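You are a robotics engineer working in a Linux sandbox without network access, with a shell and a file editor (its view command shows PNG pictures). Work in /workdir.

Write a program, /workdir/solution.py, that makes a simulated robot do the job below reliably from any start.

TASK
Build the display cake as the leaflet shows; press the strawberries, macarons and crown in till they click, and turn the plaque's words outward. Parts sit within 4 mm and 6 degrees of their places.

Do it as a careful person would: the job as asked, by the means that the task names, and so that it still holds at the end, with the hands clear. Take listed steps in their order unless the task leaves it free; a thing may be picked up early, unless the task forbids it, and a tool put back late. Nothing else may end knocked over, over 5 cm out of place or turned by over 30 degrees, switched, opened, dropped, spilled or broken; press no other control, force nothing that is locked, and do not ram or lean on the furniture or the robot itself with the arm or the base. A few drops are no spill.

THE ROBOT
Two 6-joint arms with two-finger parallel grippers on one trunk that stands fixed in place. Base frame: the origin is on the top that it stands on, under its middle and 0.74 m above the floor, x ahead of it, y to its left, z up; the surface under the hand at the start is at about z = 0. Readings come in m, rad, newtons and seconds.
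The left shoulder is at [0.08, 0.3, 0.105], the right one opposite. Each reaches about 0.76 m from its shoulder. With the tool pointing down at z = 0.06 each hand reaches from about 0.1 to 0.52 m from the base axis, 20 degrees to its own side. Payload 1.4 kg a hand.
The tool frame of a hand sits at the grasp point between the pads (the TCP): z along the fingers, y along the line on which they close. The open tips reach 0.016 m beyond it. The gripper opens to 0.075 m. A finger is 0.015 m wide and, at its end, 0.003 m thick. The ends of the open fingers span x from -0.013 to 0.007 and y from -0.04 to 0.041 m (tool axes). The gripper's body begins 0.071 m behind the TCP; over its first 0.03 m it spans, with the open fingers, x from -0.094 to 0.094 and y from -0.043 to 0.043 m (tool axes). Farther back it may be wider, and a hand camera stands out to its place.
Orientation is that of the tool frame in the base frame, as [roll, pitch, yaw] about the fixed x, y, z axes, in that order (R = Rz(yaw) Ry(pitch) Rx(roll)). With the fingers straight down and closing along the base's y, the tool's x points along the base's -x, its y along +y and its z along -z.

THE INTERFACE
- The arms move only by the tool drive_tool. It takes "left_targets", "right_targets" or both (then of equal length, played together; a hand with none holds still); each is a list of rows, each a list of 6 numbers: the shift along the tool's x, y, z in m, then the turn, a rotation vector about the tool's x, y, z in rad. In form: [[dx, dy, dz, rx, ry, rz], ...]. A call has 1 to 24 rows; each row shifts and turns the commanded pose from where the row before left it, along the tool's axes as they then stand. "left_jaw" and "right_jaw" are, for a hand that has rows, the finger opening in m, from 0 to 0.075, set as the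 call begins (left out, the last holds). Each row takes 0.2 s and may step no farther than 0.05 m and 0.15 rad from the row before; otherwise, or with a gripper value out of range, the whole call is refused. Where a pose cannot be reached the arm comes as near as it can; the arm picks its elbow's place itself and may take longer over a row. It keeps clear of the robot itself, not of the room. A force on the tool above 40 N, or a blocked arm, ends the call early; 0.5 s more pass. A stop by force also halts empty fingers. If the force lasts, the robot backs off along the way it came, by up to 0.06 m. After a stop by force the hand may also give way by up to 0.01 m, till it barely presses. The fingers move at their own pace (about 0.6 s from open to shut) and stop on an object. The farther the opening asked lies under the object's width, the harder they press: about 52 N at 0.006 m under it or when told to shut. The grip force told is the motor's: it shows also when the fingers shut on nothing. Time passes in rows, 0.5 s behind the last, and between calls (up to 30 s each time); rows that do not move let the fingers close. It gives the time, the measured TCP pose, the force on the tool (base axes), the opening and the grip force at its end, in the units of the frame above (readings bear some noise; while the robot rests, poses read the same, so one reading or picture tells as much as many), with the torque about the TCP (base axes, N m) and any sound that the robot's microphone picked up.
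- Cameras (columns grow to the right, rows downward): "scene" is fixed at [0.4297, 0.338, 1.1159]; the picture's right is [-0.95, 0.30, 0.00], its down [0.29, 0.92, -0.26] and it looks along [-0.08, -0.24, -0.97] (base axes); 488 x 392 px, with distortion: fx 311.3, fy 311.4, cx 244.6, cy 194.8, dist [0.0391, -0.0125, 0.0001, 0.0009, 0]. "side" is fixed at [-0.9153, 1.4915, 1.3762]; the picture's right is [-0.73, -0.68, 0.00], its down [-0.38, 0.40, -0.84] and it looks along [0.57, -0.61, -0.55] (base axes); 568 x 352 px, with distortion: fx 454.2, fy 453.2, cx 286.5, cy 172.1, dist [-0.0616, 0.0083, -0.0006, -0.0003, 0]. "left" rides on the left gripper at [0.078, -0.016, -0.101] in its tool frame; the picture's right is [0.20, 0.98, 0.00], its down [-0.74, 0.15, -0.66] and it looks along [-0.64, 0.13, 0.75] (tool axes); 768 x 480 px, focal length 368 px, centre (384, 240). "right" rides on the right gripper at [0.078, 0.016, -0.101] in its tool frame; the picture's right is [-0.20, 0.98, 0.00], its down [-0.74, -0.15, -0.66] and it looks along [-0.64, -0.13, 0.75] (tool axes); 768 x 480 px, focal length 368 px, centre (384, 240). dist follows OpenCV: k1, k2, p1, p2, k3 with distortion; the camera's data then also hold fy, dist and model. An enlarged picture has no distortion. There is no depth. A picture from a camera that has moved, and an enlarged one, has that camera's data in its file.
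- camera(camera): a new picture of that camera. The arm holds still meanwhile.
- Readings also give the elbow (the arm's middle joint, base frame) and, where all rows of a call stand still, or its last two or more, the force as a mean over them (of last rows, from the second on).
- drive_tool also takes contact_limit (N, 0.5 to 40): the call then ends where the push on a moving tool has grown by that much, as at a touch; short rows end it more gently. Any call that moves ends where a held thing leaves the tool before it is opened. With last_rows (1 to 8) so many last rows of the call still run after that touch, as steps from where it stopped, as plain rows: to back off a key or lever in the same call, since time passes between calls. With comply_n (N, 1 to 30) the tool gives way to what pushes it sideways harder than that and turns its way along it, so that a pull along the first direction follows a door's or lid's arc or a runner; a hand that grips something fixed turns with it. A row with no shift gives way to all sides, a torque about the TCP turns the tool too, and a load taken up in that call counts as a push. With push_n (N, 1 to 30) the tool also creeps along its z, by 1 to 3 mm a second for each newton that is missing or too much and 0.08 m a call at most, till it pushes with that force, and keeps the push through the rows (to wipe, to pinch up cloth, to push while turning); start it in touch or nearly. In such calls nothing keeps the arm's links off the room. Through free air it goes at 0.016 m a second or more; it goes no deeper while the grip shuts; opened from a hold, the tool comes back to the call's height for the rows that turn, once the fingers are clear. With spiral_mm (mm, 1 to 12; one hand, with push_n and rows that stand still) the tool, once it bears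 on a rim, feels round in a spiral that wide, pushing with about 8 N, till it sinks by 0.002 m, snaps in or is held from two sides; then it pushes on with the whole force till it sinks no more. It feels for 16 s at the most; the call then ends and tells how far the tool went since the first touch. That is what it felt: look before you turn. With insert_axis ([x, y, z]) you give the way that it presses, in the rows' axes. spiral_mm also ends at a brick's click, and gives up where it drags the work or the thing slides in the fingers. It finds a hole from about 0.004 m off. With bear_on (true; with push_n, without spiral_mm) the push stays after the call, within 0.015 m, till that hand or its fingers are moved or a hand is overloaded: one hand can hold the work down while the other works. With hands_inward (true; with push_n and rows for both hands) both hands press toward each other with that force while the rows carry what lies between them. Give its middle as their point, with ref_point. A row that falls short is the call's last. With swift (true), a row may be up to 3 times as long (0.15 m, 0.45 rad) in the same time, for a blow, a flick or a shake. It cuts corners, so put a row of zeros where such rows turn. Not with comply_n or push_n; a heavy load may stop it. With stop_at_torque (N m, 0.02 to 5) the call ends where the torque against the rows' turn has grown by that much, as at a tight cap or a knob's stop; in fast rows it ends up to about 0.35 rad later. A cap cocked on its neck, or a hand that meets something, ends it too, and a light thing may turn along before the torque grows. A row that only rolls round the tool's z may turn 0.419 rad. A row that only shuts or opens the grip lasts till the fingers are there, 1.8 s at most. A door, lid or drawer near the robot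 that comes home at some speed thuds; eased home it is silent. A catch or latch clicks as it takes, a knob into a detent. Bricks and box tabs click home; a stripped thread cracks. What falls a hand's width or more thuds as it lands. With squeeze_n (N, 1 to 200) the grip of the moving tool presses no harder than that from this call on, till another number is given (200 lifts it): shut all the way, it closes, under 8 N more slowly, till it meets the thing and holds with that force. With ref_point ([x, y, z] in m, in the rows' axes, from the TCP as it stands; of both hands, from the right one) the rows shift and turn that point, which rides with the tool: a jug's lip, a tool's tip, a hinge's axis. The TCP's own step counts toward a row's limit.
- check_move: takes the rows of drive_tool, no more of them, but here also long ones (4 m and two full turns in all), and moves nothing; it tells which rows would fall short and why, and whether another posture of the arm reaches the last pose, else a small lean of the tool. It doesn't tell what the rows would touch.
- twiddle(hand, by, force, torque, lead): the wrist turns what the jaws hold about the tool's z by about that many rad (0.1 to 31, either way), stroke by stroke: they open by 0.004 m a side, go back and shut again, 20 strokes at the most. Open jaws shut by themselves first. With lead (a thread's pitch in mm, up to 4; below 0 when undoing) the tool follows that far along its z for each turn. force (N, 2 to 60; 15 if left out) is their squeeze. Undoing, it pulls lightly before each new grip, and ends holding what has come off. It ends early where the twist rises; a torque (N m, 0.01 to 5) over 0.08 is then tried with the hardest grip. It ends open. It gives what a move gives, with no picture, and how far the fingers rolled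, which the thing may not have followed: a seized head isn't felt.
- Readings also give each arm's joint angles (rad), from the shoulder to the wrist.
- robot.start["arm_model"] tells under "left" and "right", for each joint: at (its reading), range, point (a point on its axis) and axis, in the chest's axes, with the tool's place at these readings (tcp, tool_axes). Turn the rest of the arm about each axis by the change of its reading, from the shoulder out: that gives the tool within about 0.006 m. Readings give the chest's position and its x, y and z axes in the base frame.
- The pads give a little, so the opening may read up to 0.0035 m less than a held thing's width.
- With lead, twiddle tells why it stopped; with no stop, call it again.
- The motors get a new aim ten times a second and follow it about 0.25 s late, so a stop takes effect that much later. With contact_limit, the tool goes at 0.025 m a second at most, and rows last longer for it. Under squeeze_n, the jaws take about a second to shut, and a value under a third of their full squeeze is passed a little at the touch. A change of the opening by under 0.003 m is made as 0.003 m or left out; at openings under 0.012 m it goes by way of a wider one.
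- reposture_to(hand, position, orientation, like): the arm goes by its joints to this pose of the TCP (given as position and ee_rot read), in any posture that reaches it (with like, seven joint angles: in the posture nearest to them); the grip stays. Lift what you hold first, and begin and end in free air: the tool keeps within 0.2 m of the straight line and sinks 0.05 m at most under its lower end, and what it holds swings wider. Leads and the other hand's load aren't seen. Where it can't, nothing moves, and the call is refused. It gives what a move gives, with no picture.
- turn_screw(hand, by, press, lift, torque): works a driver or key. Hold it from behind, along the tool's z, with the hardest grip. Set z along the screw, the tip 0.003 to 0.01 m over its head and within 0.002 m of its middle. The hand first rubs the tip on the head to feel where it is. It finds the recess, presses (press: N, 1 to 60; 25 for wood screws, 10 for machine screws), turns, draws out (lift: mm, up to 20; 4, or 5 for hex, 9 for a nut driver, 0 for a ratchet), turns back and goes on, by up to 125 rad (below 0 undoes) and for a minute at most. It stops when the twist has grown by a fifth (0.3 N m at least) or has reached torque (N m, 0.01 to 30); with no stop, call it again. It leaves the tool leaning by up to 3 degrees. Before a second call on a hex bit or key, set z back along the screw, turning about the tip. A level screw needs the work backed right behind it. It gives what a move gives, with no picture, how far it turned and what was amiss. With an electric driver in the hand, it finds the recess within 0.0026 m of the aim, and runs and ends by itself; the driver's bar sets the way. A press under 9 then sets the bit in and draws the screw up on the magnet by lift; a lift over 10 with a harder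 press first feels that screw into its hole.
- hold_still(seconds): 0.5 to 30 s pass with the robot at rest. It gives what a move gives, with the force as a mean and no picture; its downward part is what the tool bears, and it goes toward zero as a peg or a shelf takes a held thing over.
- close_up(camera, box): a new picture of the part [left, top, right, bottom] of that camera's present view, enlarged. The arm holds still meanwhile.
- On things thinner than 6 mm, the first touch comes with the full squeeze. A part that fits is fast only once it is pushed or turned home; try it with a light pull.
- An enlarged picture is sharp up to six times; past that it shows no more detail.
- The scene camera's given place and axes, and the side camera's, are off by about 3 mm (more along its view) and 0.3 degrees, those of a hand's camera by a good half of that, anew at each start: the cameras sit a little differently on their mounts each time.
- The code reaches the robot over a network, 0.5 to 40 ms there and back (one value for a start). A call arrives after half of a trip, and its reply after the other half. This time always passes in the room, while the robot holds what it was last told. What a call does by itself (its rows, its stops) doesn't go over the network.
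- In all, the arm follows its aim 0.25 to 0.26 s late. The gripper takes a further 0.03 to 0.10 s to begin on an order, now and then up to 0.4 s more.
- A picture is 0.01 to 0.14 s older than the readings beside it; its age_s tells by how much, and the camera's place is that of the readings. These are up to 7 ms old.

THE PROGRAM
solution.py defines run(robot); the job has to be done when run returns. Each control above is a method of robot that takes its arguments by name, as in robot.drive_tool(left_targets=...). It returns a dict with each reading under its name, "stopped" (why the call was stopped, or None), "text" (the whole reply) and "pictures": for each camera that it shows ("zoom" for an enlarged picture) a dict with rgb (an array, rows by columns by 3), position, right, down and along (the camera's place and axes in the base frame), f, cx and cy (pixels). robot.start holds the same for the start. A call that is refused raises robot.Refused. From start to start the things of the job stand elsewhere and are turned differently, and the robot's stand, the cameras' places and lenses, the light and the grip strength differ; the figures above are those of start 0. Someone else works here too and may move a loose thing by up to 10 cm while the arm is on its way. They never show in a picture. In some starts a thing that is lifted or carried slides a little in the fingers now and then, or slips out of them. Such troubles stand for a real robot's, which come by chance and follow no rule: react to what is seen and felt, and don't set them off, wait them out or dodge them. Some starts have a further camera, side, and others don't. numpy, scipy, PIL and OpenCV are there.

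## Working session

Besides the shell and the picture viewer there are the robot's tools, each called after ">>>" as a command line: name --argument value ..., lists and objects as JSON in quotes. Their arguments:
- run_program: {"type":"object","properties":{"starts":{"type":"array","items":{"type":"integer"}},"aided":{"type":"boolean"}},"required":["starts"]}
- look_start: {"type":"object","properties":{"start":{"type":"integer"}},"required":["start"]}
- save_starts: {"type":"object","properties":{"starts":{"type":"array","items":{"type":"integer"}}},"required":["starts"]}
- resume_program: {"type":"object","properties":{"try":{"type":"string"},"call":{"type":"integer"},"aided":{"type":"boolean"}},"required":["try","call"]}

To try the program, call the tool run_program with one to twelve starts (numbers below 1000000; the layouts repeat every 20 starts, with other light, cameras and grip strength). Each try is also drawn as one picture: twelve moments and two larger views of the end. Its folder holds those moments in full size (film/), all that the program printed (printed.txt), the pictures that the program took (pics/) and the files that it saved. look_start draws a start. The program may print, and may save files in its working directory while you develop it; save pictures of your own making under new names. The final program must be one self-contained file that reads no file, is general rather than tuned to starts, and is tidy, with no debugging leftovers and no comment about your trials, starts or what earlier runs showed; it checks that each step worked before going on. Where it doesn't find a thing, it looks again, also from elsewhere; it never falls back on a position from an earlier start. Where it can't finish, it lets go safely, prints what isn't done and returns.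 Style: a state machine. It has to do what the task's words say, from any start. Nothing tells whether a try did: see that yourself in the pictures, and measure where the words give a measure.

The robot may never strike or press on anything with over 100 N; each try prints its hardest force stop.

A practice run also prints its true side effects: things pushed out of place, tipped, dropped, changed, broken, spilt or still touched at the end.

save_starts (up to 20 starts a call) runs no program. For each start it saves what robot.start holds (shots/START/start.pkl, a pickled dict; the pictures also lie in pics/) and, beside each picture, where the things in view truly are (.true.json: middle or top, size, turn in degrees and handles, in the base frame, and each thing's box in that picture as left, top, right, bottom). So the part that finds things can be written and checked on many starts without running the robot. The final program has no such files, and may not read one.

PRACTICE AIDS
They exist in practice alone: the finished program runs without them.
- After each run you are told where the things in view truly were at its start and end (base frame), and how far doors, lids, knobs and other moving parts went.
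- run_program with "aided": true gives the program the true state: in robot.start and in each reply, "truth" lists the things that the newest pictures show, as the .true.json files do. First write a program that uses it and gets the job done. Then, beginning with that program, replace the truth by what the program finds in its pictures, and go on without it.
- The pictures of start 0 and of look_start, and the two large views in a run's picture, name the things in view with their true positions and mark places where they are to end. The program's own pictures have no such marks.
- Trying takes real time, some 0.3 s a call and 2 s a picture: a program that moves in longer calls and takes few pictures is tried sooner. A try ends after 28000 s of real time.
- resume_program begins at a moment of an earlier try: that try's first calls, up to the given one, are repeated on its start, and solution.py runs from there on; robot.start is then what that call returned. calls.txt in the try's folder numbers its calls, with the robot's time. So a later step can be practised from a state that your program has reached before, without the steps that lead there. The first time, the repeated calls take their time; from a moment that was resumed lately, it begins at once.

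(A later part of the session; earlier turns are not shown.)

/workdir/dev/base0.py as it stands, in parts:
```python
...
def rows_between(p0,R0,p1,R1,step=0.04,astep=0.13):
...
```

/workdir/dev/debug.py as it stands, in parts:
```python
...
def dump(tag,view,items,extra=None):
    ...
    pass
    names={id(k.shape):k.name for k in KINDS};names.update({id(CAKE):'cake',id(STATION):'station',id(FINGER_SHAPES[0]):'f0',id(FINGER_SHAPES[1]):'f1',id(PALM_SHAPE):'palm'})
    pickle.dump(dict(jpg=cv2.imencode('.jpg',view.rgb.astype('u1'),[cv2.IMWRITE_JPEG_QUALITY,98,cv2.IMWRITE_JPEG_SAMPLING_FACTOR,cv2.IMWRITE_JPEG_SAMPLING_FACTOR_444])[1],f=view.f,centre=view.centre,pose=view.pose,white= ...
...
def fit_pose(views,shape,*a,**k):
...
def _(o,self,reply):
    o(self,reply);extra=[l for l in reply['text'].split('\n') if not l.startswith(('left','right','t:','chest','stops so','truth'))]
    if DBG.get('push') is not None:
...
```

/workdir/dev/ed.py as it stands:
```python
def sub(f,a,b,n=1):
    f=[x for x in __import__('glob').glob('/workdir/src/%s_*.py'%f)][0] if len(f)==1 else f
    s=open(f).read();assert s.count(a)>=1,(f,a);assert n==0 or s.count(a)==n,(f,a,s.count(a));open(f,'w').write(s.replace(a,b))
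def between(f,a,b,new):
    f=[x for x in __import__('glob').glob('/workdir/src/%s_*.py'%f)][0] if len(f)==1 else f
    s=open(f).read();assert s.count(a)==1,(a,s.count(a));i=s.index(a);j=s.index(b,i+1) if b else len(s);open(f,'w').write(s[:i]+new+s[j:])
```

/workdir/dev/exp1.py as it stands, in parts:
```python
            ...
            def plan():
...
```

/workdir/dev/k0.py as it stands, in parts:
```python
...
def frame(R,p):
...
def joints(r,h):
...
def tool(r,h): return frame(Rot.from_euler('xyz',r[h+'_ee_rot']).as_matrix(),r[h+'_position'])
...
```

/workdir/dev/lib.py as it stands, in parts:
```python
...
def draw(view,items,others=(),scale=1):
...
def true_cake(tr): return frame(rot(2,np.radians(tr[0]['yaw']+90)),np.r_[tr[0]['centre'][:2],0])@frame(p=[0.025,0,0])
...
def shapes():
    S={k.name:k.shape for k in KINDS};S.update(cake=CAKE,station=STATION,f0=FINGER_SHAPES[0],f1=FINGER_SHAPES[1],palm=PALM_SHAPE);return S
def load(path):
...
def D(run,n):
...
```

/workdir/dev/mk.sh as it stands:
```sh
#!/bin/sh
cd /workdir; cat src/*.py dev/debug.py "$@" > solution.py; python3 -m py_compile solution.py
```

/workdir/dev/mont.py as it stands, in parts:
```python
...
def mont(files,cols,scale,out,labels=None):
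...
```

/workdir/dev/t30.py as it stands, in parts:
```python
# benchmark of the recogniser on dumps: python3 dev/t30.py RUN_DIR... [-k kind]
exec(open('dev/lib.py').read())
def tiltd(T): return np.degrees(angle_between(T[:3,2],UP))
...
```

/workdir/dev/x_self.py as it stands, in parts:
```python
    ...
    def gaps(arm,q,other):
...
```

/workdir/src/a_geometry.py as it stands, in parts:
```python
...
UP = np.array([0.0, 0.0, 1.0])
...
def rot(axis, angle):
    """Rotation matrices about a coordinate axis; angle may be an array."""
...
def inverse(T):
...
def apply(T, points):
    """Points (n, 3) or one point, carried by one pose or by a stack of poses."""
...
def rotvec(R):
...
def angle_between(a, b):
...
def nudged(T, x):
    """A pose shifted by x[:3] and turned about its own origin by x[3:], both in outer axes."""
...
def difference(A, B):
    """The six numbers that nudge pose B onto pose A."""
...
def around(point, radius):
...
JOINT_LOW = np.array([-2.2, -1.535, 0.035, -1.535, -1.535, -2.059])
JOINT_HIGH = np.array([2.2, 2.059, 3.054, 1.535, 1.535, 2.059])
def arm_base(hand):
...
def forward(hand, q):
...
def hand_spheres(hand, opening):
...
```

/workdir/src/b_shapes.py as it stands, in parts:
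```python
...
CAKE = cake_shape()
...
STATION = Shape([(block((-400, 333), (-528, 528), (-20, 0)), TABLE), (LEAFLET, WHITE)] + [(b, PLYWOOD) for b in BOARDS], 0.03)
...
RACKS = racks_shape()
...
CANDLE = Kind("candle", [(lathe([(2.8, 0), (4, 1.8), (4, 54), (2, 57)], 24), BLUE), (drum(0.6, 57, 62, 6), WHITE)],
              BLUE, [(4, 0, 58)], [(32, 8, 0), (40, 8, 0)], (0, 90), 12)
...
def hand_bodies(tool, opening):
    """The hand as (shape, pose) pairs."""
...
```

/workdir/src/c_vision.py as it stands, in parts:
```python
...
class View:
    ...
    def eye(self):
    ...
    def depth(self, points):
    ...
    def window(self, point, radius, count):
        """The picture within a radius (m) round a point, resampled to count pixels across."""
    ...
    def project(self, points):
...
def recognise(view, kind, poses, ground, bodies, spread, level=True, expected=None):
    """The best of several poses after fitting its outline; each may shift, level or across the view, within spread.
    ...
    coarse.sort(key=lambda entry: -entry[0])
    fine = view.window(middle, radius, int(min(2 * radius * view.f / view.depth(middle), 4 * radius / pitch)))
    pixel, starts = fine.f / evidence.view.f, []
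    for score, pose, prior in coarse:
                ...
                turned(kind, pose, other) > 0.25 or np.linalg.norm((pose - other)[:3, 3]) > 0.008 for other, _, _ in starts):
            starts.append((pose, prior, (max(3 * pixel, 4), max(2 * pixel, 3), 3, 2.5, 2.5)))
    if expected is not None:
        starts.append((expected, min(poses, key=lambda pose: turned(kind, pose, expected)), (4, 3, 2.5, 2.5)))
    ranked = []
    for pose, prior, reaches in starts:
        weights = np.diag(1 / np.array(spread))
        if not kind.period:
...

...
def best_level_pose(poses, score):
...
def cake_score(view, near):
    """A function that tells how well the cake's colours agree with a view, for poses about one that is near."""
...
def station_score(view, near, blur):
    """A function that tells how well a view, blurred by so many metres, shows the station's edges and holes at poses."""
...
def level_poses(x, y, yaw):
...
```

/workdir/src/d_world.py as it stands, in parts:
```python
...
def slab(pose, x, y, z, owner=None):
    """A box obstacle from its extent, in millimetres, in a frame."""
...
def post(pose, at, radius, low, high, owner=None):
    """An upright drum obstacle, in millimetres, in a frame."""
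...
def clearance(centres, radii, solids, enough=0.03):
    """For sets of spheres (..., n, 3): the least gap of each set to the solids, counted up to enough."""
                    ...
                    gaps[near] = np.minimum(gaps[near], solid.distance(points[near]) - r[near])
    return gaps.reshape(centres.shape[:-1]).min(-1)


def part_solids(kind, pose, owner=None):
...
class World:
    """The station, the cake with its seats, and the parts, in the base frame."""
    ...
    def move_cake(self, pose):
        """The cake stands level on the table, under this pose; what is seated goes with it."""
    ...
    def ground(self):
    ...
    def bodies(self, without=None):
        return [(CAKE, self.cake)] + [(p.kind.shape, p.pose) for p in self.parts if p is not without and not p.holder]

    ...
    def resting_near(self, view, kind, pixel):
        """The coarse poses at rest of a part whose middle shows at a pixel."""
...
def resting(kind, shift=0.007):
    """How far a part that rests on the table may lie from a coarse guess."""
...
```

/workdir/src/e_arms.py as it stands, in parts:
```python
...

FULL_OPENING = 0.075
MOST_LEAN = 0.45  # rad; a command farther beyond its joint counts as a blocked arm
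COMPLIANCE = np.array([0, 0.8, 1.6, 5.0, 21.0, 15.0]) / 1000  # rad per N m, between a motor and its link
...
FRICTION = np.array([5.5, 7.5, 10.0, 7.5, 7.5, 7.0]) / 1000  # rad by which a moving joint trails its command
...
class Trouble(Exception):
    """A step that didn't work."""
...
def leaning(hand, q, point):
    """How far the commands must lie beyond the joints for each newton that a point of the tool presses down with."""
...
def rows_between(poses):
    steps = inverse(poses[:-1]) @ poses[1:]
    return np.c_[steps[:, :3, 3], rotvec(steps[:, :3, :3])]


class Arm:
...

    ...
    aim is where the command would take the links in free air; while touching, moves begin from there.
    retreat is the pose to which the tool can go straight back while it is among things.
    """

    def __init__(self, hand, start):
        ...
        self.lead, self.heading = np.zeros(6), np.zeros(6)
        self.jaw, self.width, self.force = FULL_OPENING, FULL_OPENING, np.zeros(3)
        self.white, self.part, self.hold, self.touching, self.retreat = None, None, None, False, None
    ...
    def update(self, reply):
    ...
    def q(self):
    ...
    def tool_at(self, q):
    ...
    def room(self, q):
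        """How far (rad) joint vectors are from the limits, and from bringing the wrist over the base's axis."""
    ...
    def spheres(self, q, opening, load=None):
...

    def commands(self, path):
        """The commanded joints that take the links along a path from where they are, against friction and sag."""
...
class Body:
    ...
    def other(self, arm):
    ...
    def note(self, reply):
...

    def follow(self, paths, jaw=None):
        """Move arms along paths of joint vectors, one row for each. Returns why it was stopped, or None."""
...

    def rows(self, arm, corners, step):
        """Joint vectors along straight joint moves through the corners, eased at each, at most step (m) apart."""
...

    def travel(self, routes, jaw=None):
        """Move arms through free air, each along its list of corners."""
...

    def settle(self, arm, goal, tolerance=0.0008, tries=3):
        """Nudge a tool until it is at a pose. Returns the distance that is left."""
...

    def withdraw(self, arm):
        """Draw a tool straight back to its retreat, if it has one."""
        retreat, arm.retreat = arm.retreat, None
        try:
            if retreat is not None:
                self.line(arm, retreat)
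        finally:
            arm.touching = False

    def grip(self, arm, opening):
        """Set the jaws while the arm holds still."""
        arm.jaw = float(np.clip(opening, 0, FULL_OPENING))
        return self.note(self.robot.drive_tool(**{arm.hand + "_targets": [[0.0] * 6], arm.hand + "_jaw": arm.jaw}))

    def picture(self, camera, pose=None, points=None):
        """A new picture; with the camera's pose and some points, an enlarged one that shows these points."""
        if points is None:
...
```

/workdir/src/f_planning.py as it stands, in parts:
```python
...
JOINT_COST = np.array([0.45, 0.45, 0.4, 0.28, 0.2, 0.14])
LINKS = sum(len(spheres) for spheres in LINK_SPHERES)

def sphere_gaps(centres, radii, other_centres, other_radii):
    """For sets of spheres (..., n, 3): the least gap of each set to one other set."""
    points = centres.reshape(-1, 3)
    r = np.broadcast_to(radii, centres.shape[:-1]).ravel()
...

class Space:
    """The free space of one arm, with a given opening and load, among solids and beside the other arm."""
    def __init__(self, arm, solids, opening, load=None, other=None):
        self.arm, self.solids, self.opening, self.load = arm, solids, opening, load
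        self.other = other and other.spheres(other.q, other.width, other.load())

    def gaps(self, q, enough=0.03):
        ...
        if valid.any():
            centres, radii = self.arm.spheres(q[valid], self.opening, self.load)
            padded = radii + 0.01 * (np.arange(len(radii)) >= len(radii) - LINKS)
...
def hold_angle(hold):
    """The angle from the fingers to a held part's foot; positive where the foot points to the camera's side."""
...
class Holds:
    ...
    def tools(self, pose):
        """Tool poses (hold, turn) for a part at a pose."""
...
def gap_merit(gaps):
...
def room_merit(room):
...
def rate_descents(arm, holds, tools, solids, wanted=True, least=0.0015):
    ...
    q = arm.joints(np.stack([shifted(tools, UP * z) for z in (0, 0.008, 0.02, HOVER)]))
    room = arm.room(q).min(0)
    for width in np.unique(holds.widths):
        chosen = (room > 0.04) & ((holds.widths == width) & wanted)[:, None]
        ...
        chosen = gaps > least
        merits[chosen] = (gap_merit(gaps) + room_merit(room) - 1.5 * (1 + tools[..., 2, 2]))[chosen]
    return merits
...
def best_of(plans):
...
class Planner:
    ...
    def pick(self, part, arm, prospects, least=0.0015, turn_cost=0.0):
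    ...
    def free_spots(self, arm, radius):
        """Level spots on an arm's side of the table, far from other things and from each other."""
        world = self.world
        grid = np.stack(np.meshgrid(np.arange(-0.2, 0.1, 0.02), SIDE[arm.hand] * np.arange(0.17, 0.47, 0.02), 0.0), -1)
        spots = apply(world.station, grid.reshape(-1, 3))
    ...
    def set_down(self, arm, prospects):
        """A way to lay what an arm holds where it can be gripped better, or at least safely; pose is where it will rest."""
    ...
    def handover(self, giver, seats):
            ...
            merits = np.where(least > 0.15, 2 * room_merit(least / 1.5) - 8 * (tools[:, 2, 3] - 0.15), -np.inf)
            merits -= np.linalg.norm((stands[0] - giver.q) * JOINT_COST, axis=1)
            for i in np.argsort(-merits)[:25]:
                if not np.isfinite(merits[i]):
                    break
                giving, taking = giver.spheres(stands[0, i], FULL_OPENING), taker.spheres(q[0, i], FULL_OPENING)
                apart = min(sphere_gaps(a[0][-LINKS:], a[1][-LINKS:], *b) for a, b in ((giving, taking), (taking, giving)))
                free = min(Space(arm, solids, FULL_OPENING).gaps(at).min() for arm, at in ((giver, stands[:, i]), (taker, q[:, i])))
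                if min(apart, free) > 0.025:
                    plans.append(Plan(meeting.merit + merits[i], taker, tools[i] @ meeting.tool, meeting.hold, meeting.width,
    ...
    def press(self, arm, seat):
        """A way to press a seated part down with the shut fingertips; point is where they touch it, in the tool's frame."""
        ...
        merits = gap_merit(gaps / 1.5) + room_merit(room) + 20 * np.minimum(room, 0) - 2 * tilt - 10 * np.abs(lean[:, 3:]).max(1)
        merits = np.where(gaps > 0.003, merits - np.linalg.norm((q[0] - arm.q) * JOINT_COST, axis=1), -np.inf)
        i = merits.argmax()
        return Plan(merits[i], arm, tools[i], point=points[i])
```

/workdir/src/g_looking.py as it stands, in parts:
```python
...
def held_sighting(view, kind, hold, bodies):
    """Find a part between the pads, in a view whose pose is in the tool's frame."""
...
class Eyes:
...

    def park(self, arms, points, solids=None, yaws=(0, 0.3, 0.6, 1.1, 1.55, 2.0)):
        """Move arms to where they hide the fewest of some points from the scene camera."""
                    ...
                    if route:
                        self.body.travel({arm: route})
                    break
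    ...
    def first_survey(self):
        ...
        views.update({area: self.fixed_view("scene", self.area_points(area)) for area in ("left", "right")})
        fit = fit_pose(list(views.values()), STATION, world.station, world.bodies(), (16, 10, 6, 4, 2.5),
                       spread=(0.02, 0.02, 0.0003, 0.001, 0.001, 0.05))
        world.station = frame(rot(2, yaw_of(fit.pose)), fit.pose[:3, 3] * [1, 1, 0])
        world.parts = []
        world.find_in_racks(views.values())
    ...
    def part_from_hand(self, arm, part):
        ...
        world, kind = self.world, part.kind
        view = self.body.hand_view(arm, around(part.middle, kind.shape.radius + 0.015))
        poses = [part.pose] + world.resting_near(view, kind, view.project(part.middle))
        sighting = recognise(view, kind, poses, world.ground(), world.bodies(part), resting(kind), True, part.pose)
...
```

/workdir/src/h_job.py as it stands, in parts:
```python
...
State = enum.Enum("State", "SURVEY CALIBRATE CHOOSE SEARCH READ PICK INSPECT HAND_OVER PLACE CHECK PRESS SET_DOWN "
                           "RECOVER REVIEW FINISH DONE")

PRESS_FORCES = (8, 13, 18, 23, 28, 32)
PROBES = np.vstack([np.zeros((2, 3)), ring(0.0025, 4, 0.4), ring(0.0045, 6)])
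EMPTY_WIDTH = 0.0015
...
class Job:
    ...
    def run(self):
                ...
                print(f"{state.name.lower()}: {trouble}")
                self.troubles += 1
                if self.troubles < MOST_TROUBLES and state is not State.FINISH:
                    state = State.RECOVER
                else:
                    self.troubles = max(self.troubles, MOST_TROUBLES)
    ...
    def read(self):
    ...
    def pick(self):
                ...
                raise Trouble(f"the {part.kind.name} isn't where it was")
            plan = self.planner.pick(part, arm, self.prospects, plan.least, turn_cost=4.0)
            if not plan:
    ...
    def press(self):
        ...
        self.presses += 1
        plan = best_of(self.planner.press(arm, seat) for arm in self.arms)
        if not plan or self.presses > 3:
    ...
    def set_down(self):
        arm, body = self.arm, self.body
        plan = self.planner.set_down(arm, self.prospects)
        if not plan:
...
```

```bash
cd /workdir && cat > dev/e20.py <<'EOF'
exec(open('dev/ed.py').read())
between('g','        world = self.world\n        world.station = search_level','    def park(','''        poses = level_poses(np.arange(0.21, 0.53, 0.008), np.arange(-0.24, 0.241, 0.008), np.arange(-0.34, 0.35, 0.02))
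        self.world.station = best_level_pose(poses, station_score(view, frame(p=poses[:, :3, 3].mean(0)), 0.006))
        self.find_cake_coarsely(view)

    def find_cake_coarsely(self, view):
        steps, station = np.arange(-0.15, 0.151, 0.006), self.world.station
        poses = station @ level_poses(steps, steps, np.arange(-0.5, 0.51, 0.05))
        self.world.move_cake(best_level_pose(poses, cake_score(view, station)))

    def fix_station(self, views):
        for step in (0.0025, 0.001, 0.0004):
            station, steps = self.world.station, np.arange(-8, 9) * step
            scores = [station_score(view, station, max(step, 0.001)) for view in views]
            self.world.station = best_level_pose(station @ level_poses(steps, steps, steps / 0.35),
                                                 lambda poses: sum(score(poses) for score in scores))

''')
between('g','        fit = fit_pose(list(views.values()), STATION','        world.parts = []','        self.fix_station(views.values())\n')
sub('d','return [(CAKE, self.cake)] + [(p.kind.shape, p.pose) for p in self.parts if p is not without and not p.holder]',
 'parts = [(part.kind.shape, part.pose) for part in self.parts if part is not without and not part.holder]\n        return [(CAKE, self.cake), (RACKS, self.station)] + parts')
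sub('dev/debug.py',"id(CAKE):'cake',","id(CAKE):'cake',id(RACKS):'racks',")
sub('dev/lib.py',"S.update(cake=CAKE,","S.update(cake=CAKE,racks=RACKS,")
sub('dev/debug.py',"if not l.startswith(('left','right','t:','chest','stops so','truth'))]","if 'out of reach' in l or not l.startswith(('left','right','t:','chest','stops so','truth'))]")

between('e','    def follow(self','    def rows(self','''    def drive(self, arm, commands, jaw=None):
        """Send an arm's command through joint vectors that begin with the present one. Returns why it ended early, or None."""
        arguments = {arm.hand + "_targets": rows_between(forward(arm.hand, commands)).tolist()}
        if jaw is not None:
            arguments[arm.hand + "_jaw"] = float(np.clip(jaw, 0, FULL_OPENING))
        reply = self.note(self.robot.drive_tool(**arguments))
        arm.command = commands[-1]
        if reply["stopped"]:
            arm.halt()
            return reply["stopped"]
        if "out of reach" in reply["text"]:
            arm.halt(commands)
            return "the arm can't go there"
        return None

    def follow(self, arm, path, jaw=None):
        """Move an arm along a path of joint vectors, one row for each."""
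        commands, heading, lead = arm.commands(path)
        for first in range(0, len(path), MOST_ROWS):
            stopped = self.drive(arm, commands[first:first + MOST_ROWS + 1], None if first else jaw)
            if stopped:
                raise Trouble(f"the {arm.hand} arm was stopped: {stopped}")
        arm.heading, arm.lead, arm.aim = heading, lead, path[-1]

    def bear_down(self, arm, point, forces):
        """Press straight down at a point of the tool with growing forces, till something clicks, then ease off.

        Returns the tool's pose at the most force.
        """
        rest, lean, clicks, deepest = arm.command, leaning(arm.hand, arm.q, point), self.clicks, arm.tool
        most = min(MOST_LEAN / np.abs(lean).max(), *np.where(lean > 0, JOINT_HIGH - rest, rest - JOINT_LOW) / (np.abs(lean) + 1e-9))
        for force in sorted({min(force, most) for force in forces}) + [0.0]:
            if self.clicks > clicks and force:
                continue
            goal = rest + force * lean
            stopped = self.drive(arm, np.linspace(arm.command, goal, int(np.abs(goal - arm.command).max() / 0.04) + 3))
            deepest = arm.tool if force else deepest
            if stopped:
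                break
        return deepest

''')
between('e','    def travel(self','    def settle(self','''    def travel(self, arm, corners, jaw=None):
        """Move an arm through free air along a list of corners."""
        self.follow(arm, self.rows(arm, corners, 0.038), jaw)

    def straight_path(self, arm, goal, step):
        """Joint vectors that take a tool straight to a pose, gently at the end, and which of them it can reach."""
        start = arm.tool_at(arm.origin)
        change = difference(goal, start)
        count = int(max(np.linalg.norm(change[:3]), np.linalg.norm(change[3:]) / 6) / step) + 1
        shares = np.r_[np.arange(1, count) / count, 1 - 0.25 / count, 1] if count > 1 else [1.0]
        path = arm.joints(np.array([nudged(start, change * share) for share in shares]))
        return path, np.logical_and.accumulate(arm.room(path) > -0.03)

    def line(self, arm, goal, step=0.012, jaw=None):
        path, reachable = self.straight_path(arm, goal, step)
        if not reachable.all():
            raise Trouble("a straight move is out of reach")
        self.follow(arm, path, jaw)

''')
between('e','    def withdraw(self','    def picture(self','''    def withdraw(self, arm):
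        """Draw a tool straight back towards its retreat, if it has one."""
        retreat, arm.retreat = arm.retreat, None
        try:
            if retreat is not None:
                path, reachable = self.straight_path(arm, retreat, 0.012)
                if reachable.any():
                    self.follow(arm, path[reachable])
        finally:
            arm.touching = False

    def grip(self, arm, opening):
        """Set the jaws while the arm holds still."""
        self.drive(arm, np.array([arm.command] * 2), opening)

''')
sub('e','FULL_OPENING = 0.075\n','FULL_OPENING, MOST_ROWS = 0.075, 24\n')
sub('e','self.jaw, self.width, self.force = FULL_OPENING, FULL_OPENING, np.zeros(3)','self.width, self.force, self.setbacks = FULL_OPENING, np.zeros(3), []')
sub('e','''    retreat is the pose to which the tool can go straight back while it is among things.
''','''    retreat is the pose to which the tool can go straight back while it is among things.
    setbacks are the joint vectors of plans that went wrong.
''')
sub('e','''    def commands(self, path):''','''    def wariness(self, q):
        """How much speaks against joint vectors for being like those that went wrong."""
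        return sum(5 * np.exp(-np.sum((np.nan_to_num(q) - setback) ** 2, -1) / 0.2) for setback in self.setbacks)

    def halt(self, commands=None):
        """A move has ended early: the command now stands at the joints, or else on the way that it was sent along."""
        self.command, self.lead, self.aim = self.read, np.zeros(6), self.q
        if commands is not None:
            way = np.linspace(commands[:-1], commands[1:], 40, axis=1).reshape(-1, 6)
            leads = np.repeat(np.sign(np.diff(commands, axis=0)), 40, 0) * FRICTION
            misses = np.linalg.norm(way - leads - self.read, axis=1)
            if misses.min() < 0.04:
                self.command, self.lead = way[misses.argmin()], leads[misses.argmin()]

    def commands(self, path):''')
sub('e','''    return np.c_[steps[:, :3, 3], rotvec(steps[:, :3, :3])]''','''    return np.c_[steps[:, :3, 3], rotvec(steps[:, :3, :3])].round(10)''')
for f in 'gh': sub(f,'travel({arm: route}','travel(arm, route',0)

sub('f','''

def sphere_gaps(''','''# The room round the arms' bases from which the controller keeps the hands, as it reads them.
KEEP_OUT = [solid for y in (300, -300) for solid in (slab(np.eye(4), (14, 106), (y - 111, y + 111), (0, 74)),
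                                                     post(np.eye(4), (60, y), 68, 0, 158))]


def sphere_gaps(''')
sub('f','''        self.other = other and other.spheres(other.q, other.width, other.load())
''','''        self.other = other and padded(*other.spheres(other.q, other.width, other.load()), 0.015)
''')
sub('f','''class Space:''','''def padded(centres, radii, extra):
    """An arm's spheres, with those of its links enlarged."""
    return centres, radii + extra * (np.arange(len(radii)) >= len(radii) - LINKS)


class Space:''')
between('f','            centres, radii = self.arm.spheres(q[valid]','        return gaps\n\n    def route','''            centres, radii = padded(*self.arm.spheres(q[valid], self.opening, self.load), 0.01)
            shoulder = np.broadcast_to(arm_base(self.arm.hand), (len(centres), 1, 3))
            trunk = np.concatenate([centres[:, -LINKS:3 - LINKS], shoulder], 1)
            own = np.linalg.norm(centres[:, :-LINKS, None] - trunk[:, None], axis=-1) - radii[:-LINKS, None] - 0.052
            hand = hand_spheres(self.arm.hand, self.opening)
            as_read = apply(forward(self.arm.hand, q[valid] - self.arm.errors[:6]), hand[:, :3])
            gap = np.min([clearance(centres, radii, self.solids, enough), own.min((1, 2)),
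                          3 * clearance(as_read, hand[:, 3], KEEP_OUT, enough / 3)], 0)
            gaps[valid] = gap if self.other is None else np.minimum(gap, sphere_gaps(centres, radii, *self.other))
''')
sub('f','''        merits[chosen] = (gap_merit(gaps) + room_merit(room) - 1.5 * (1 + tools[..., 2, 2]))[chosen]''',
'''        merits[chosen] = (gap_merit(gaps) + posture)[chosen]''')
sub('f','''    room = arm.room(q).min(0)
    for width''','''    room, reach = arm.room(q).min(0), np.linalg.norm((tools[..., :3, 3] - arm_base(arm.hand))[..., :2], axis=-1)
    posture = room_merit(room) - 1.5 * (1 + tools[..., 2, 2]) - 10 * np.maximum(reach - 0.45, 0) - arm.wariness(q[0])
    for width''')
sub('f','''            merits -= np.linalg.norm((stands[0] - giver.q) * JOINT_COST, axis=1)
''','''            merits -= np.linalg.norm((stands[0] - giver.q) * JOINT_COST, axis=1) + taker.wariness(q[0])
''')
sub('f','''                giving, taking = giver.spheres(stands[0, i], FULL_OPENING), taker.spheres(q[0, i], FULL_OPENING)
''','''                giving, taking = (padded(*arm.spheres(at[0, i], FULL_OPENING), 0.015) for arm, at in ((giver, stands), (taker, q)))
''')
sub('f','if min(apart, free) > 0.025:','if apart > 0.012 and free > 0.025:')
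sub('f','''merits - np.linalg.norm((q[0] - arm.q) * JOINT_COST, axis=1), -np.inf)
        i = merits.argmax()''','''merits - np.linalg.norm((q[0] - arm.q) * JOINT_COST, axis=1) - arm.wariness(q[0]), -np.inf)
        i = merits.argmax()''')
sub('h','''                self.troubles += 1
''','''                self.troubles += 1
                if state in PLANNED and self.plan:
                    self.plan.arm.setbacks.append(self.plan.arm.joints(self.plan.tool))
''')
sub('h','''
PRESS_FORCES =''','''PLANNED = (State.PICK, State.HAND_OVER, State.PLACE, State.PRESS, State.SET_DOWN)

PRESS_FORCES =''')
sub('h','''        plan = best_of(self.planner.press(arm, seat) for arm in self.arms)''','''        plan = self.plan = best_of(self.planner.press(arm, seat) for arm in self.arms)''')
sub('h','''        plan = self.planner.set_down(arm, self.prospects)''','''        plan = self.plan = self.planner.set_down(arm, self.prospects)''')
sub('h','''            plan = self.planner.pick(part, arm, self.prospects, plan.least, turn_cost=4.0)''','''            plan = self.plan = self.planner.pick(part, arm, self.prospects, plan.least, turn_cost=4.0)''')
sub('g','''around(part.middle, kind.shape.radius + 0.015))
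        poses =''','''around(part.middle, 1.25 * kind.shape.radius + 0.015))
        poses =''')
EOF
python3 dev/e20.py && grep -n "\.jaw\|\.force" src/*.py dev/debug.py; cat dev/t30.py; ls runs | tail -12
```

```text
src/e_arms.py:62:        self.width, self.force, self.setbacks = FULL_OPENING, np.zeros(3), []
src/e_arms.py:74:        self.width, self.force = reply[self.hand + "_grip_width"], np.array(reply[self.hand + "_force"])
dev/debug.py:106:        a=DBG['push'];DBG['trace'].append('%.0fN %.1f%s'%(a.force[2],1000*(a.tool[2,3]-DBG['z0']),'*' if extra else ''))
dev/debug.py:111:    DBG['push']=arm;DBG['trace']=['%.0fN %.1f'%(arm.force[2],1000*(arm.tool[2,3]-DBG['z0']))]
dev/debug.py:118:    before=arm.tool;r=o(self,arm,part,plan);say('   take','w %.1f'%(arm.width*1000),'F',arm.force,'shift',mm(difference(arm.tool,before))[:3]);return r
# benchmark of the recogniser on dumps: python3 dev/t30.py RUN_DIR... [-k kind]
exec(open('dev/lib.py').read())
def tiltd(T): return np.degrees(angle_between(T[:3,2],UP))
def cases(run):
    c0=None
    for f in sorted(glob.glob(run+'/d*.pkl')):
        tag=f.split('_')[-2]
        if c0 is None:
            d=load(f);ck=[t for t in d['truth'] if 'display' in t['name']][0];c0=apply(d['bodies'][0][1],[-0.025,0,0.039])-ck['centre']
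        if tag not in('look','held','offered'): continue
        d=load(f);k=d['kind'];tool=d['extra'].get('tool',np.eye(4));best=(9,None)
        L=[t for t in d['truth'] if k.name in t['name']]
        for P in (d['pose'],d['extra']['prior']):
            for t in L:
                e=np.linalg.norm(apply(tool@P,k.shape.centre)-c0-t['centre']);a=abs(tiltd(tool@P)-t['tilt'])
                if k.reversible: a=min(a,abs(180-tiltd(tool@P)-t['tilt']))
                m=max(e/0.005,a/5)
                if m<best[0]: best=(m,P)
        if best[0]<1: yield f.split('/')[-1][:-4],tag,d,best[1]
def world_of(d):
    w=World();w.station=d['station'];w.cake=d['bodies'][0][1];return w
def run_case(tag,d,prior):
    k=d['kind'];v=d['view']
    if tag=='look':
        w=world_of(d);c=apply(d['extra']['prior'],k.shape.centre)
        bodies=[b for b in d['bodies'] if not(b[0] is k.shape and np.linalg.norm(apply(b[1],k.shape.centre)-c)<0.002)]
        return recognise(v,k,[prior]+w.resting_near(v,k,v.project(apply(prior,k.shape.centre))),w.ground(),bodies,resting(k),True,prior)
    tool=d['extra']['tool'];bodies=[(s,inverse(tool)@T) for s,T in d['bodies']]
    if tag=='held': return held_sighting(v,k,prior,bodies)
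    return recognise(v,k,[prior],[],bodies+hand_bodies(inverse(tool)@d['extra']['holder'],d['extra']['width']),(0.004,)*3+(0.06,)*3,False,prior)
if __name__=='__main__':
    rng=np.random.default_rng(0);args=sys.argv[1:];kind=''
    if '-k' in args: kind=args.pop(args.index('-k')+1);args.remove('-k')
    t0=time.time();n=0;bad=0;SH={}
    for run in args:
        for name,tag,d,ref in cases(run):
            k=d['kind']
            if kind not in k.name: continue
            out=[];flag=False
            for trial in range(3):
                c=apply(ref,k.shape.centre)
                x=np.zeros(6) if not trial else rng.uniform(-1,1,6)*({'held':[.004,0,.004,0,.3,0],'offered':[.004]*3+[.08]*3,'look':[.005,.005,0,.1,.1,.2]}[tag])
                prior=frame(turn(x[3:]),c+x[:3]-turn(x[3:])@c)@ref
                s=run_case(tag,d,prior);n+=1
                e=np.linalg.norm(apply(s.pose,k.shape.centre)-c)*1000;a=np.degrees(turned(k,s.pose,ref))
                if k.reversible: a=min(a,180-a)
                ok=e<3 and a<6;flag|=(not ok) or not s;bad+=(not ok) or not s
                if ok: SH.setdefault((k.name,tag),[]).append((s.share,s.quality))
                out.append('%s e%.1f a%.0f sh%.2f q%.2f'%('' if s else 'NONE',e,a,s.share,s.quality))
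            if flag: print(name,' | '.join(out))
    print(n,'bad',bad,'%.2fs each'%((time.time()-t0)/n))
    for k,v in SH.items(): print(k,len(v),'share',np.percentile(np.array(v)[:,0],[0,20,50]).round(2),'q',np.percentile(np.array(v)[:,1],[0,20,50]).round(2))
007_start8
008_start8
009_start12
009_start18
010_start0
011_start0
012_start0
013_start0
013_start11
013_start15
013_start6
014_start0
```

```bash
cd /workdir && cat > dev/t43.py <<'EOF'
# candle dumps against the truth: t43.py RUN_DIR... 
exec(open('dev/lib.py').read())
ims=[]
for run in sys.argv[1:]:
    c0=None
    for f in sorted(glob.glob(run+'/d*.pkl')):
        tag=f.split('_')[-2]
        if c0 is None:
            d=load(f);ck=[t for t in d['truth'] if 'display' in t['name']][0];C=d['bodies'][0][1]@inverse(true_cake([ck]));c0=1
        if tag not in('look','held','offered') or 'candle' not in f: continue
        d=load(f);k=d['kind'];v=d['view'];prior=d['extra']['prior'];tool=d['extra'].get('tool',np.eye(4))
        w=World();w.station=d['station'];w.cake=d['bodies'][0][1]
        if not any(b[0] is RACKS for b in d['bodies']): d['bodies'].insert(1,(RACKS,w.station))
        if tag=='look':
            c=apply(prior,k.shape.centre)
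            bodies=[b for b in d['bodies'] if not(b[0] is k.shape and np.linalg.norm(apply(b[1],k.shape.centre)-c)<0.002)]
            s=recognise(v,k,[prior]+w.resting_near(v,k,v.project(c)),w.ground(),bodies,resting(k),True,prior)
        else:
            bodies=[(s,inverse(tool)@T) for s,T in d['bodies']]
            s=held_sighting(v,k,prior,bodies) if tag=='held' else recognise(v,k,[prior],[],bodies+hand_bodies(inverse(tool)@d['extra']['holder'],d['extra']['width']),(0.004,)*3+(0.06,)*3,False,prior)
        P=tool@s.pose;c=apply(P,[0,0,0.0285])
        L=[t for t in d['truth'] if 'candle' in t['name']]
        if L:
            t=min(L,key=lambda t:np.linalg.norm(c-apply(C,t['centre'])))
            txt='%s tilt %.0f/%.0f'%((1000*(c-apply(C,t['centre']))).round(1),np.degrees(angle_between(P[:3,2],UP)),t['tilt'])
        else: txt=''
        print(f[5:-11],bool(s),'q%.2f sh%.2f'%(s.quality,s.share),txt,'angle %.0f->%.0f'%(np.degrees(hold_angle(prior)),np.degrees(hold_angle(s.pose))) if tag!='look' else '')
        ims.append(draw(v,[(k.shape,s.pose)],bodies))
mont(ims[:20],5,0.45,'view/a.png')
EOF
python3 dev/t43.py runs/013_start0 runs/013_start11 runs/013_start15
```

```text
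013_start0/d051_look True q-0.00 sh0.96 [2.1 0.3 0.5] tilt 2/0 
013_start0/d052_look True q0.06 sh0.97 [ 4.6 -0.6 -0.1] tilt 4/0 
013_start0/d056_look True q0.07 sh0.96 [1.4 0.4 0.3] tilt 2/0 
013_start0/d057_look True q0.63 sh0.97 [0.7 0.3 0.8] tilt 0/0 
013_start0/d058_look True q0.69 sh0.90 [ 4.7  1.1 -0.7] tilt 1/0 
013_start0/d062_look False q-0.05 sh0.31 [ 43.  -13.5 -33.8] tilt 89/10 
013_start0/d066_look False q-0.33 sh0.84 [ 23.4 -20.  -35.7] tilt 91/10 
013_start0/d067_look True q0.02 sh0.99 [ 0.1 -0.2 -0.3] tilt 4/0 
013_start0/d068_look True q-0.02 sh0.85 [ 3.4  2.5 -0.6] tilt 2/0 
013_start0/d069_look True q0.64 sh0.82 [ 4.1  3.2 -0.8] tilt 2/0 
013_start0/d073_look True q-0.05 sh0.81 [ 2.9 -1.3  0. ] tilt 4/8 
013_start0/d074_look True q0.08 sh0.95 [ 6.9  1.8 -0.4] tilt 3/8 
013_start0/d075_held True q0.60 sh0.94 [1.8 1.3 0.7] tilt 13/7 angle 40->47
013_start0/d077_held True q0.41 sh0.72 [-0.5  1.5  2.6] tilt 7/17 angle 61->64
013_start0/d087_look True q0.73 sh0.51 [ 34.9   1.7 -32.1] tilt 85/8 
013_start11/d042_look True q0.02 sh0.99 [-3.5  2.4 -0.4] tilt 0/0 
013_start11/d043_held True q0.67 sh0.85 [-1.2  2.3  1.5] tilt 15/1 angle 30->45
013_start11/d045_held True q0.44 sh0.87 [-0.   2.5  3.5] tilt 10/31 angle 62->51
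013_start11/d055_look True q0.01 sh0.96 [-3.2  1.9 -0.8] tilt 0/0 
013_start11/d056_held True q0.68 sh0.83 [-1.4  0.7  2.1] tilt 14/1 angle 30->45
013_start11/d058_held True q0.42 sh0.87 [-1.6  1.2  3.6] tilt 11/33 angle 61->50
013_start11/d059_held True q0.39 sh0.83 [-3.4 -1.1  2.6] tilt 20/33 angle 43->41
013_start11/d061_held True q0.48 sh0.73 [-2.3  0.4  3.3] tilt 1/14 angle 42->42
013_start11/d071_look True q0.01 sh0.99 [-4.8  0.7 -0.5] tilt 1/0 
013_start11/d072_held True q0.75 sh0.90 [ 1.6  0.1 -0.6] tilt 14/0 angle 30->46
013_start11/d074_held True q0.35 sh0.89 [-1.5  0.4  3.4] tilt 2/20 angle 52->50
013_start11/d084_look True q0.02 sh0.96 [-3.1  0.8 -0.8] tilt 1/0 
013_start11/d085_held True q0.75 sh0.91 [-0.8  0.7  0.7] tilt 13/2 angle 30->43
013_start11/d087_held True q0.68 sh0.86 [0.4 1.5 1.5] tilt 5/14 angle 45->40
013_start11/d097_look False q-0.22 sh0.36 [-2.8  6.5  0.6] tilt 91/72 
013_start11/d098_held True q0.51 sh0.74 [-2.6  3.6 -1.8] tilt 108/72 angle 110->130
013_start11/d099_offered True q0.48 sh0.80 [ 1.   3.5 -0. ] tilt 66/113 angle 40->38
013_start11/d106_held True q0.52 sh0.82 [-2.6  1.3  1. ] tilt 63/118 angle 127->130
013_start11/d107_offered True q0.24 sh0.76 [-0.3  1.9  1.3] tilt 67/112 angle 30->28
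013_start11/d114_held True q0.52 sh0.87 [-3.1  3.3  0.4] tilt 62/118 angle 128->130
013_start11/d115_offered True q0.29 sh0.69 [ 0.4  0.7 -0.5] tilt 66/112 angle 29->29
013_start11/d122_held True q0.48 sh0.90 [-2.4  3.4  0.5] tilt 63/118 angle 128->130
013_start11/d123_look True q0.06 sh1.00 [-4.   0.3  0.1] tilt 90/90 
013_start11/d124_held True q0.23 sh0.86 [-5.   0.1  2.1] tilt 87/88 angle -90->-89
013_start11/d125_offered True q0.61 sh0.70 [-0.9  2.1  0.4] tilt 59/53 angle 41->40
```

```bash
cd /workdir && python3 dev/t43.py runs/013_start11 >/dev/null
```

```text
(no output)
```

View /workdir/view/a.png

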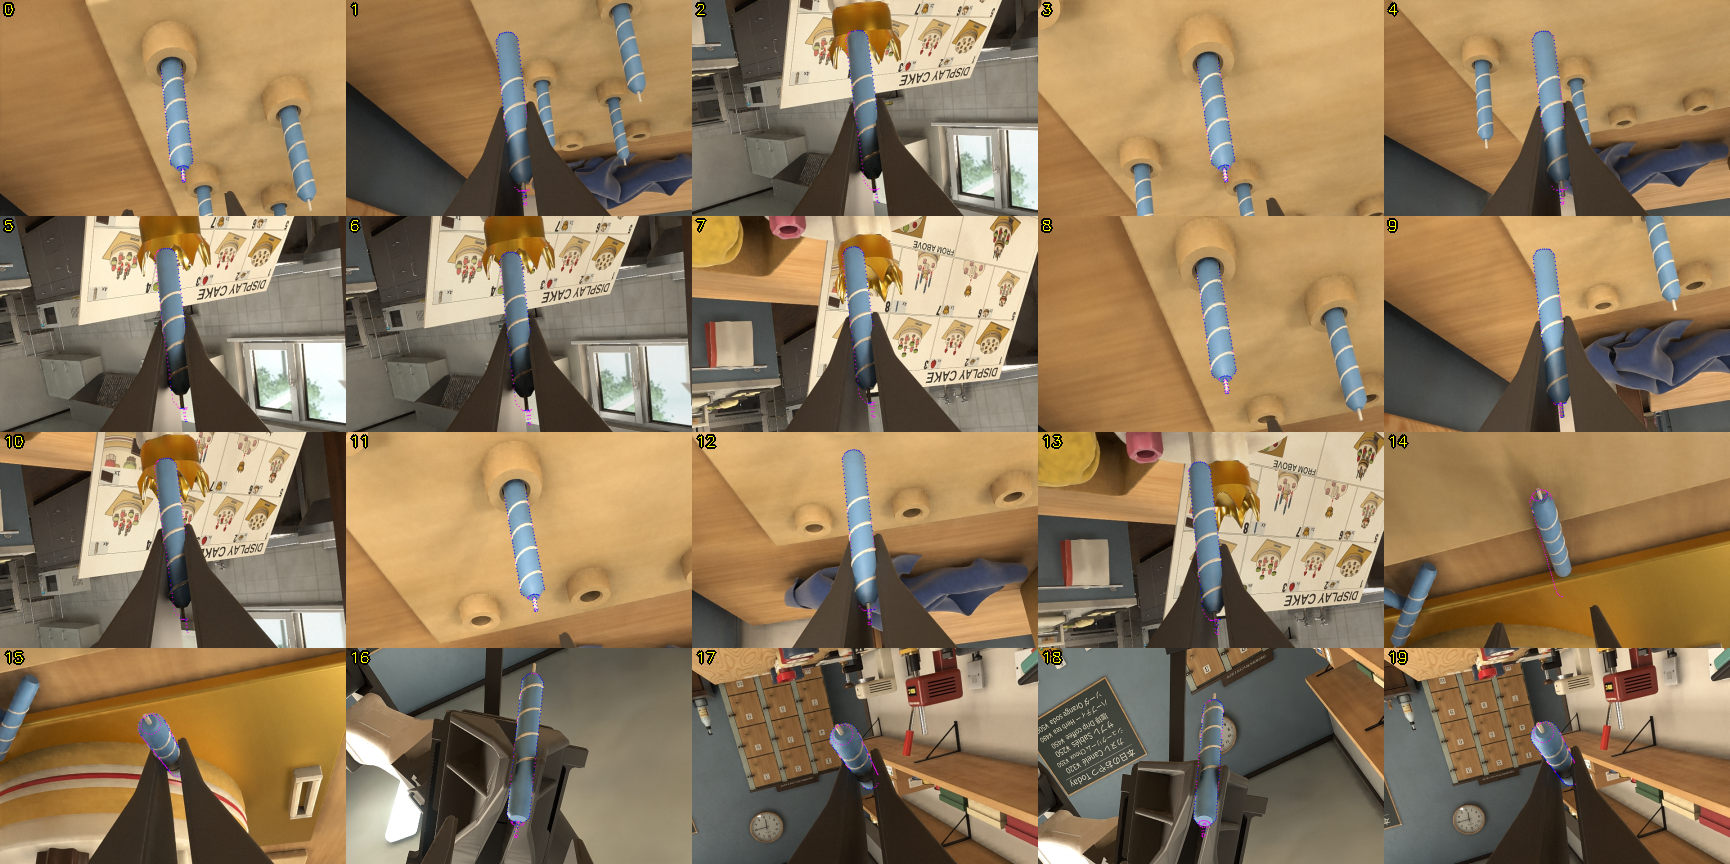

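```bash
cd /workdir && cat > dev/t44.py <<'EOF'
exec(open('dev/lib.py').read())
ims=[]
for n in (43,56,72,85):
    d=D('13_11',n);v=d['view'];prior=d['extra']['prior'];k=CANDLE
    pinch=np.array([-0.002,0,0.006]);out=[]
    for a in (-10,0,8,15,25):
        R=rot(1,np.radians(a));P=frame(R,pinch-R@pinch)@prior
        f=fit_pose([v],k.shape,P,(),(20,12,8,5,3,2.5),P,(0.006,0.002,0.006,0.05,0.0005,0.05),True)
        out.append('%.0f sh%.2f %s'%(np.degrees(hold_angle(f.pose)),f.share,(1000*apply(inverse(f.pose),[0,0,0.0045])).round(1)))
        if a in(0,15) and n in (72,85): ims.append(draw(v,[(k.shape,f.pose)],scale=2)[:,560:980])
    print(n,d['extra']['width'],(1000*apply(inverse(prior),[0,0,0.0045])).round(1),out)
mont(ims,4,1,'view/a.png')
EOF
python3 dev/t44.py
```

```text
43 0.0067 [-2.5 -0.  38.6] ['20 sh0.65 [ 8.5 -0.7 34.6]', '30 sh0.81 [ 6.2 -0.5 37.8]', '38 sh0.71 [-1.3  0.5 39.9]', '45 sh0.68 [-6.4  1.1 39.8]', '55 sh0.63 [-9.4  1.8 37.5]']
56 0.0067 [-2.5 -0.  38.6] ['20 sh0.65 [ 8.1 -0.8 35.5]', '30 sh0.81 [ 6.  -0.5 38.7]', '38 sh0.78 [-1.6  0.4 40.8]', '45 sh0.70 [ 1.   0.  37.1]', '55 sh0.53 [-3.4  0.5 36.4]']
72 0.007 [-2.5 -0.  38.6] ['20 sh0.65 [ 8.  -1.  33.3]', '30 sh0.86 [ 6.9 -0.8 36.2]', '38 sh0.73 [-0.2  0.3 38.3]', '45 sh0.57 [-6.   1.3 38.8]', '55 sh0.60 [-10.3   1.8  37. ]']
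85 0.0059 [-2.5  0.  38.6] ['20 sh0.53 [11.  -0.7 34.8]', '30 sh0.51 [ 8.6 -0.3 37.2]', '38 sh0.53 [ 5.   0.1 38.5]', '45 sh0.55 [ 2.5  0.3 36. ]', '55 sh0.46 [ 0.9  0.5 39.4]']
```

View /workdir/view/a.png

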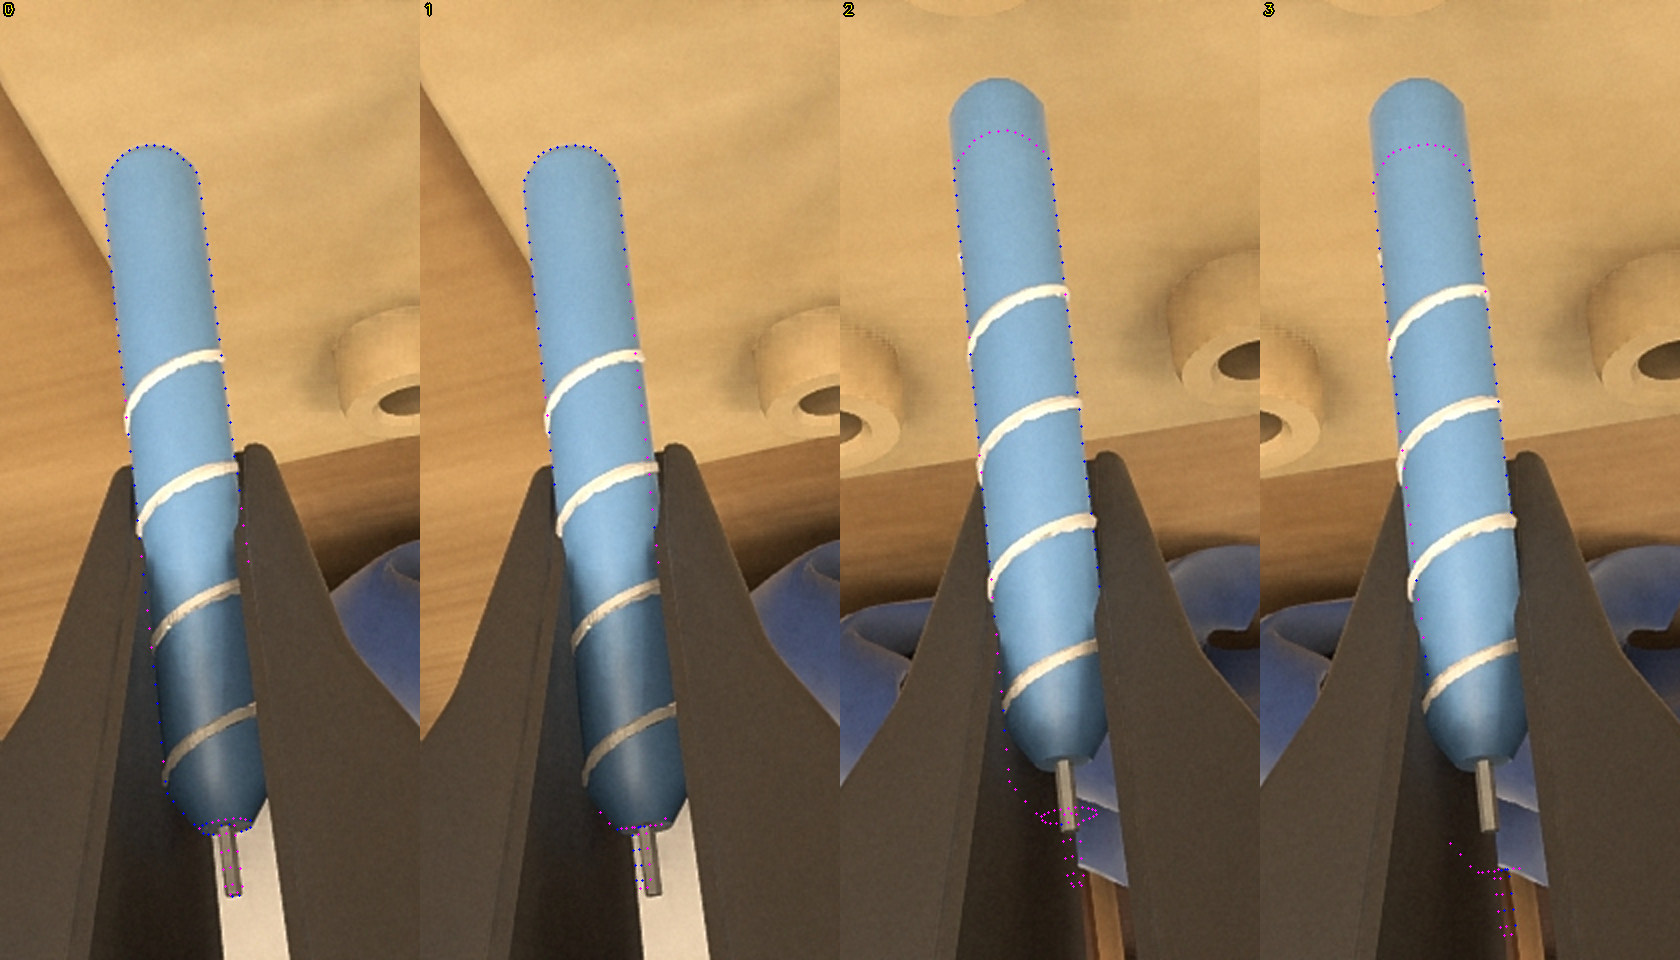

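```bash
cd /workdir && cat > dev/e21.py <<'EOF'
exec(open('dev/ed.py').read())
sub('c','''    fine = view.window(middle, radius, int(min(2 * radius * view.f / view.depth(middle), 4 * radius / pitch)))
''','''    detail = max(2 / pitch, 20 / kind.drums[:, 0].max())
    fine = view.window(middle, radius, int(2 * radius * min(view.f / view.depth(middle), detail)))
''')
sub('c','''            starts.append((pose, prior, (max(3 * pixel, 4), max(2 * pixel, 3), 3, 2.5, 2.5)))''','''            starts.append((pose, prior, max(3 * pixel, 4)))''')
sub('c','''expected)), (4, 3, 2.5, 2.5)))''','''expected)), max(2 * pixel, 4)))''')
sub('c','''    for pose, prior, reaches in starts:
''','''    for pose, prior, first_reach in starts:
        reaches = [*np.geomspace(first_reach, 2.5, int(2 * np.log(first_reach)) + 1), 2.5]
''')
EOF
python3 dev/e21.py; python3 dev/t43.py runs/013_start11
```

```text
013_start11/d042_look True q0.01 sh0.87 [-4.7  2.3 -0.1] tilt 1/0 
013_start11/d043_held True q0.68 sh0.81 [-3.9  2.6  0.2] tilt 3/1 angle 30->33
013_start11/d045_held True q0.45 sh0.86 [-0.6  1.6 -0.2] tilt 30/31 angle 62->31
013_start11/d055_look True q-0.01 sh0.91 [-4.6  1.9 -0.2] tilt 1/0 
013_start11/d056_held True q0.67 sh0.82 [-4.1  1.1  0.7] tilt 2/1 angle 30->32
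013_start11/d058_held True q0.47 sh0.86 [-0.9  1.8 -0.5] tilt 31/33 angle 61->30
013_start11/d059_held True q0.43 sh0.85 [-1.8  0.8 -0.7] tilt 32/33 angle 43->29
013_start11/d061_held True q0.51 sh0.85 [-1.5  1.  -0.6] tilt 13/14 angle 42->29
013_start11/d071_look True q-0.01 sh0.92 [-5.5  0.6 -0.6] tilt 1/0 
013_start11/d072_held True q0.73 sh0.83 [-5.2  1.   1.2] tilt 1/0 angle 30->33
013_start11/d074_held True q0.38 sh0.85 [-1.8 -0.5 -0.3] tilt 21/20 angle 52->31
013_start11/d084_look True q-0.00 sh0.92 [-4.2  0.7 -0.5] tilt 1/0 
013_start11/d085_held True q0.73 sh0.78 [-2.8  0.6  2. ] tilt 12/2 angle 30->41
013_start11/d087_held True q0.68 sh0.77 [0.2 1.3 0.6] tilt 9/14 angle 45->36
013_start11/d097_look False q-0.22 sh0.44 [-3.7  5.6  0. ] tilt 92/72 
013_start11/d098_held True q0.54 sh0.57 [-2.6  3.8 -1.4] tilt 108/72 angle 110->130
013_start11/d099_offered True q0.48 sh0.68 [0.9 2.9 0.2] tilt 66/113 angle 40->38
013_start11/d106_held True q0.51 sh0.58 [-2.6  1.9  0.9] tilt 63/118 angle 127->130
013_start11/d107_offered True q0.24 sh0.63 [-0.4  2.   1.2] tilt 67/112 angle 30->28
013_start11/d114_held True q0.52 sh0.71 [-3.   2.8  0.4] tilt 62/118 angle 128->130
013_start11/d115_offered True q0.28 sh0.67 [ 0.4  1.2 -1. ] tilt 67/112 angle 29->28
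013_start11/d122_held True q0.47 sh0.76 [-2.3  3.3  0.6] tilt 63/118 angle 128->130
013_start11/d123_look True q0.07 sh1.00 [-4.   0.3 -0.7] tilt 91/90 
013_start11/d124_held True q0.23 sh0.83 [-4.6  0.6  1.3] tilt 88/88 angle -90->-90
013_start11/d125_offered True q0.62 sh0.84 [-0.9  3.6 -1.2] tilt 54/53 angle 41->46
```

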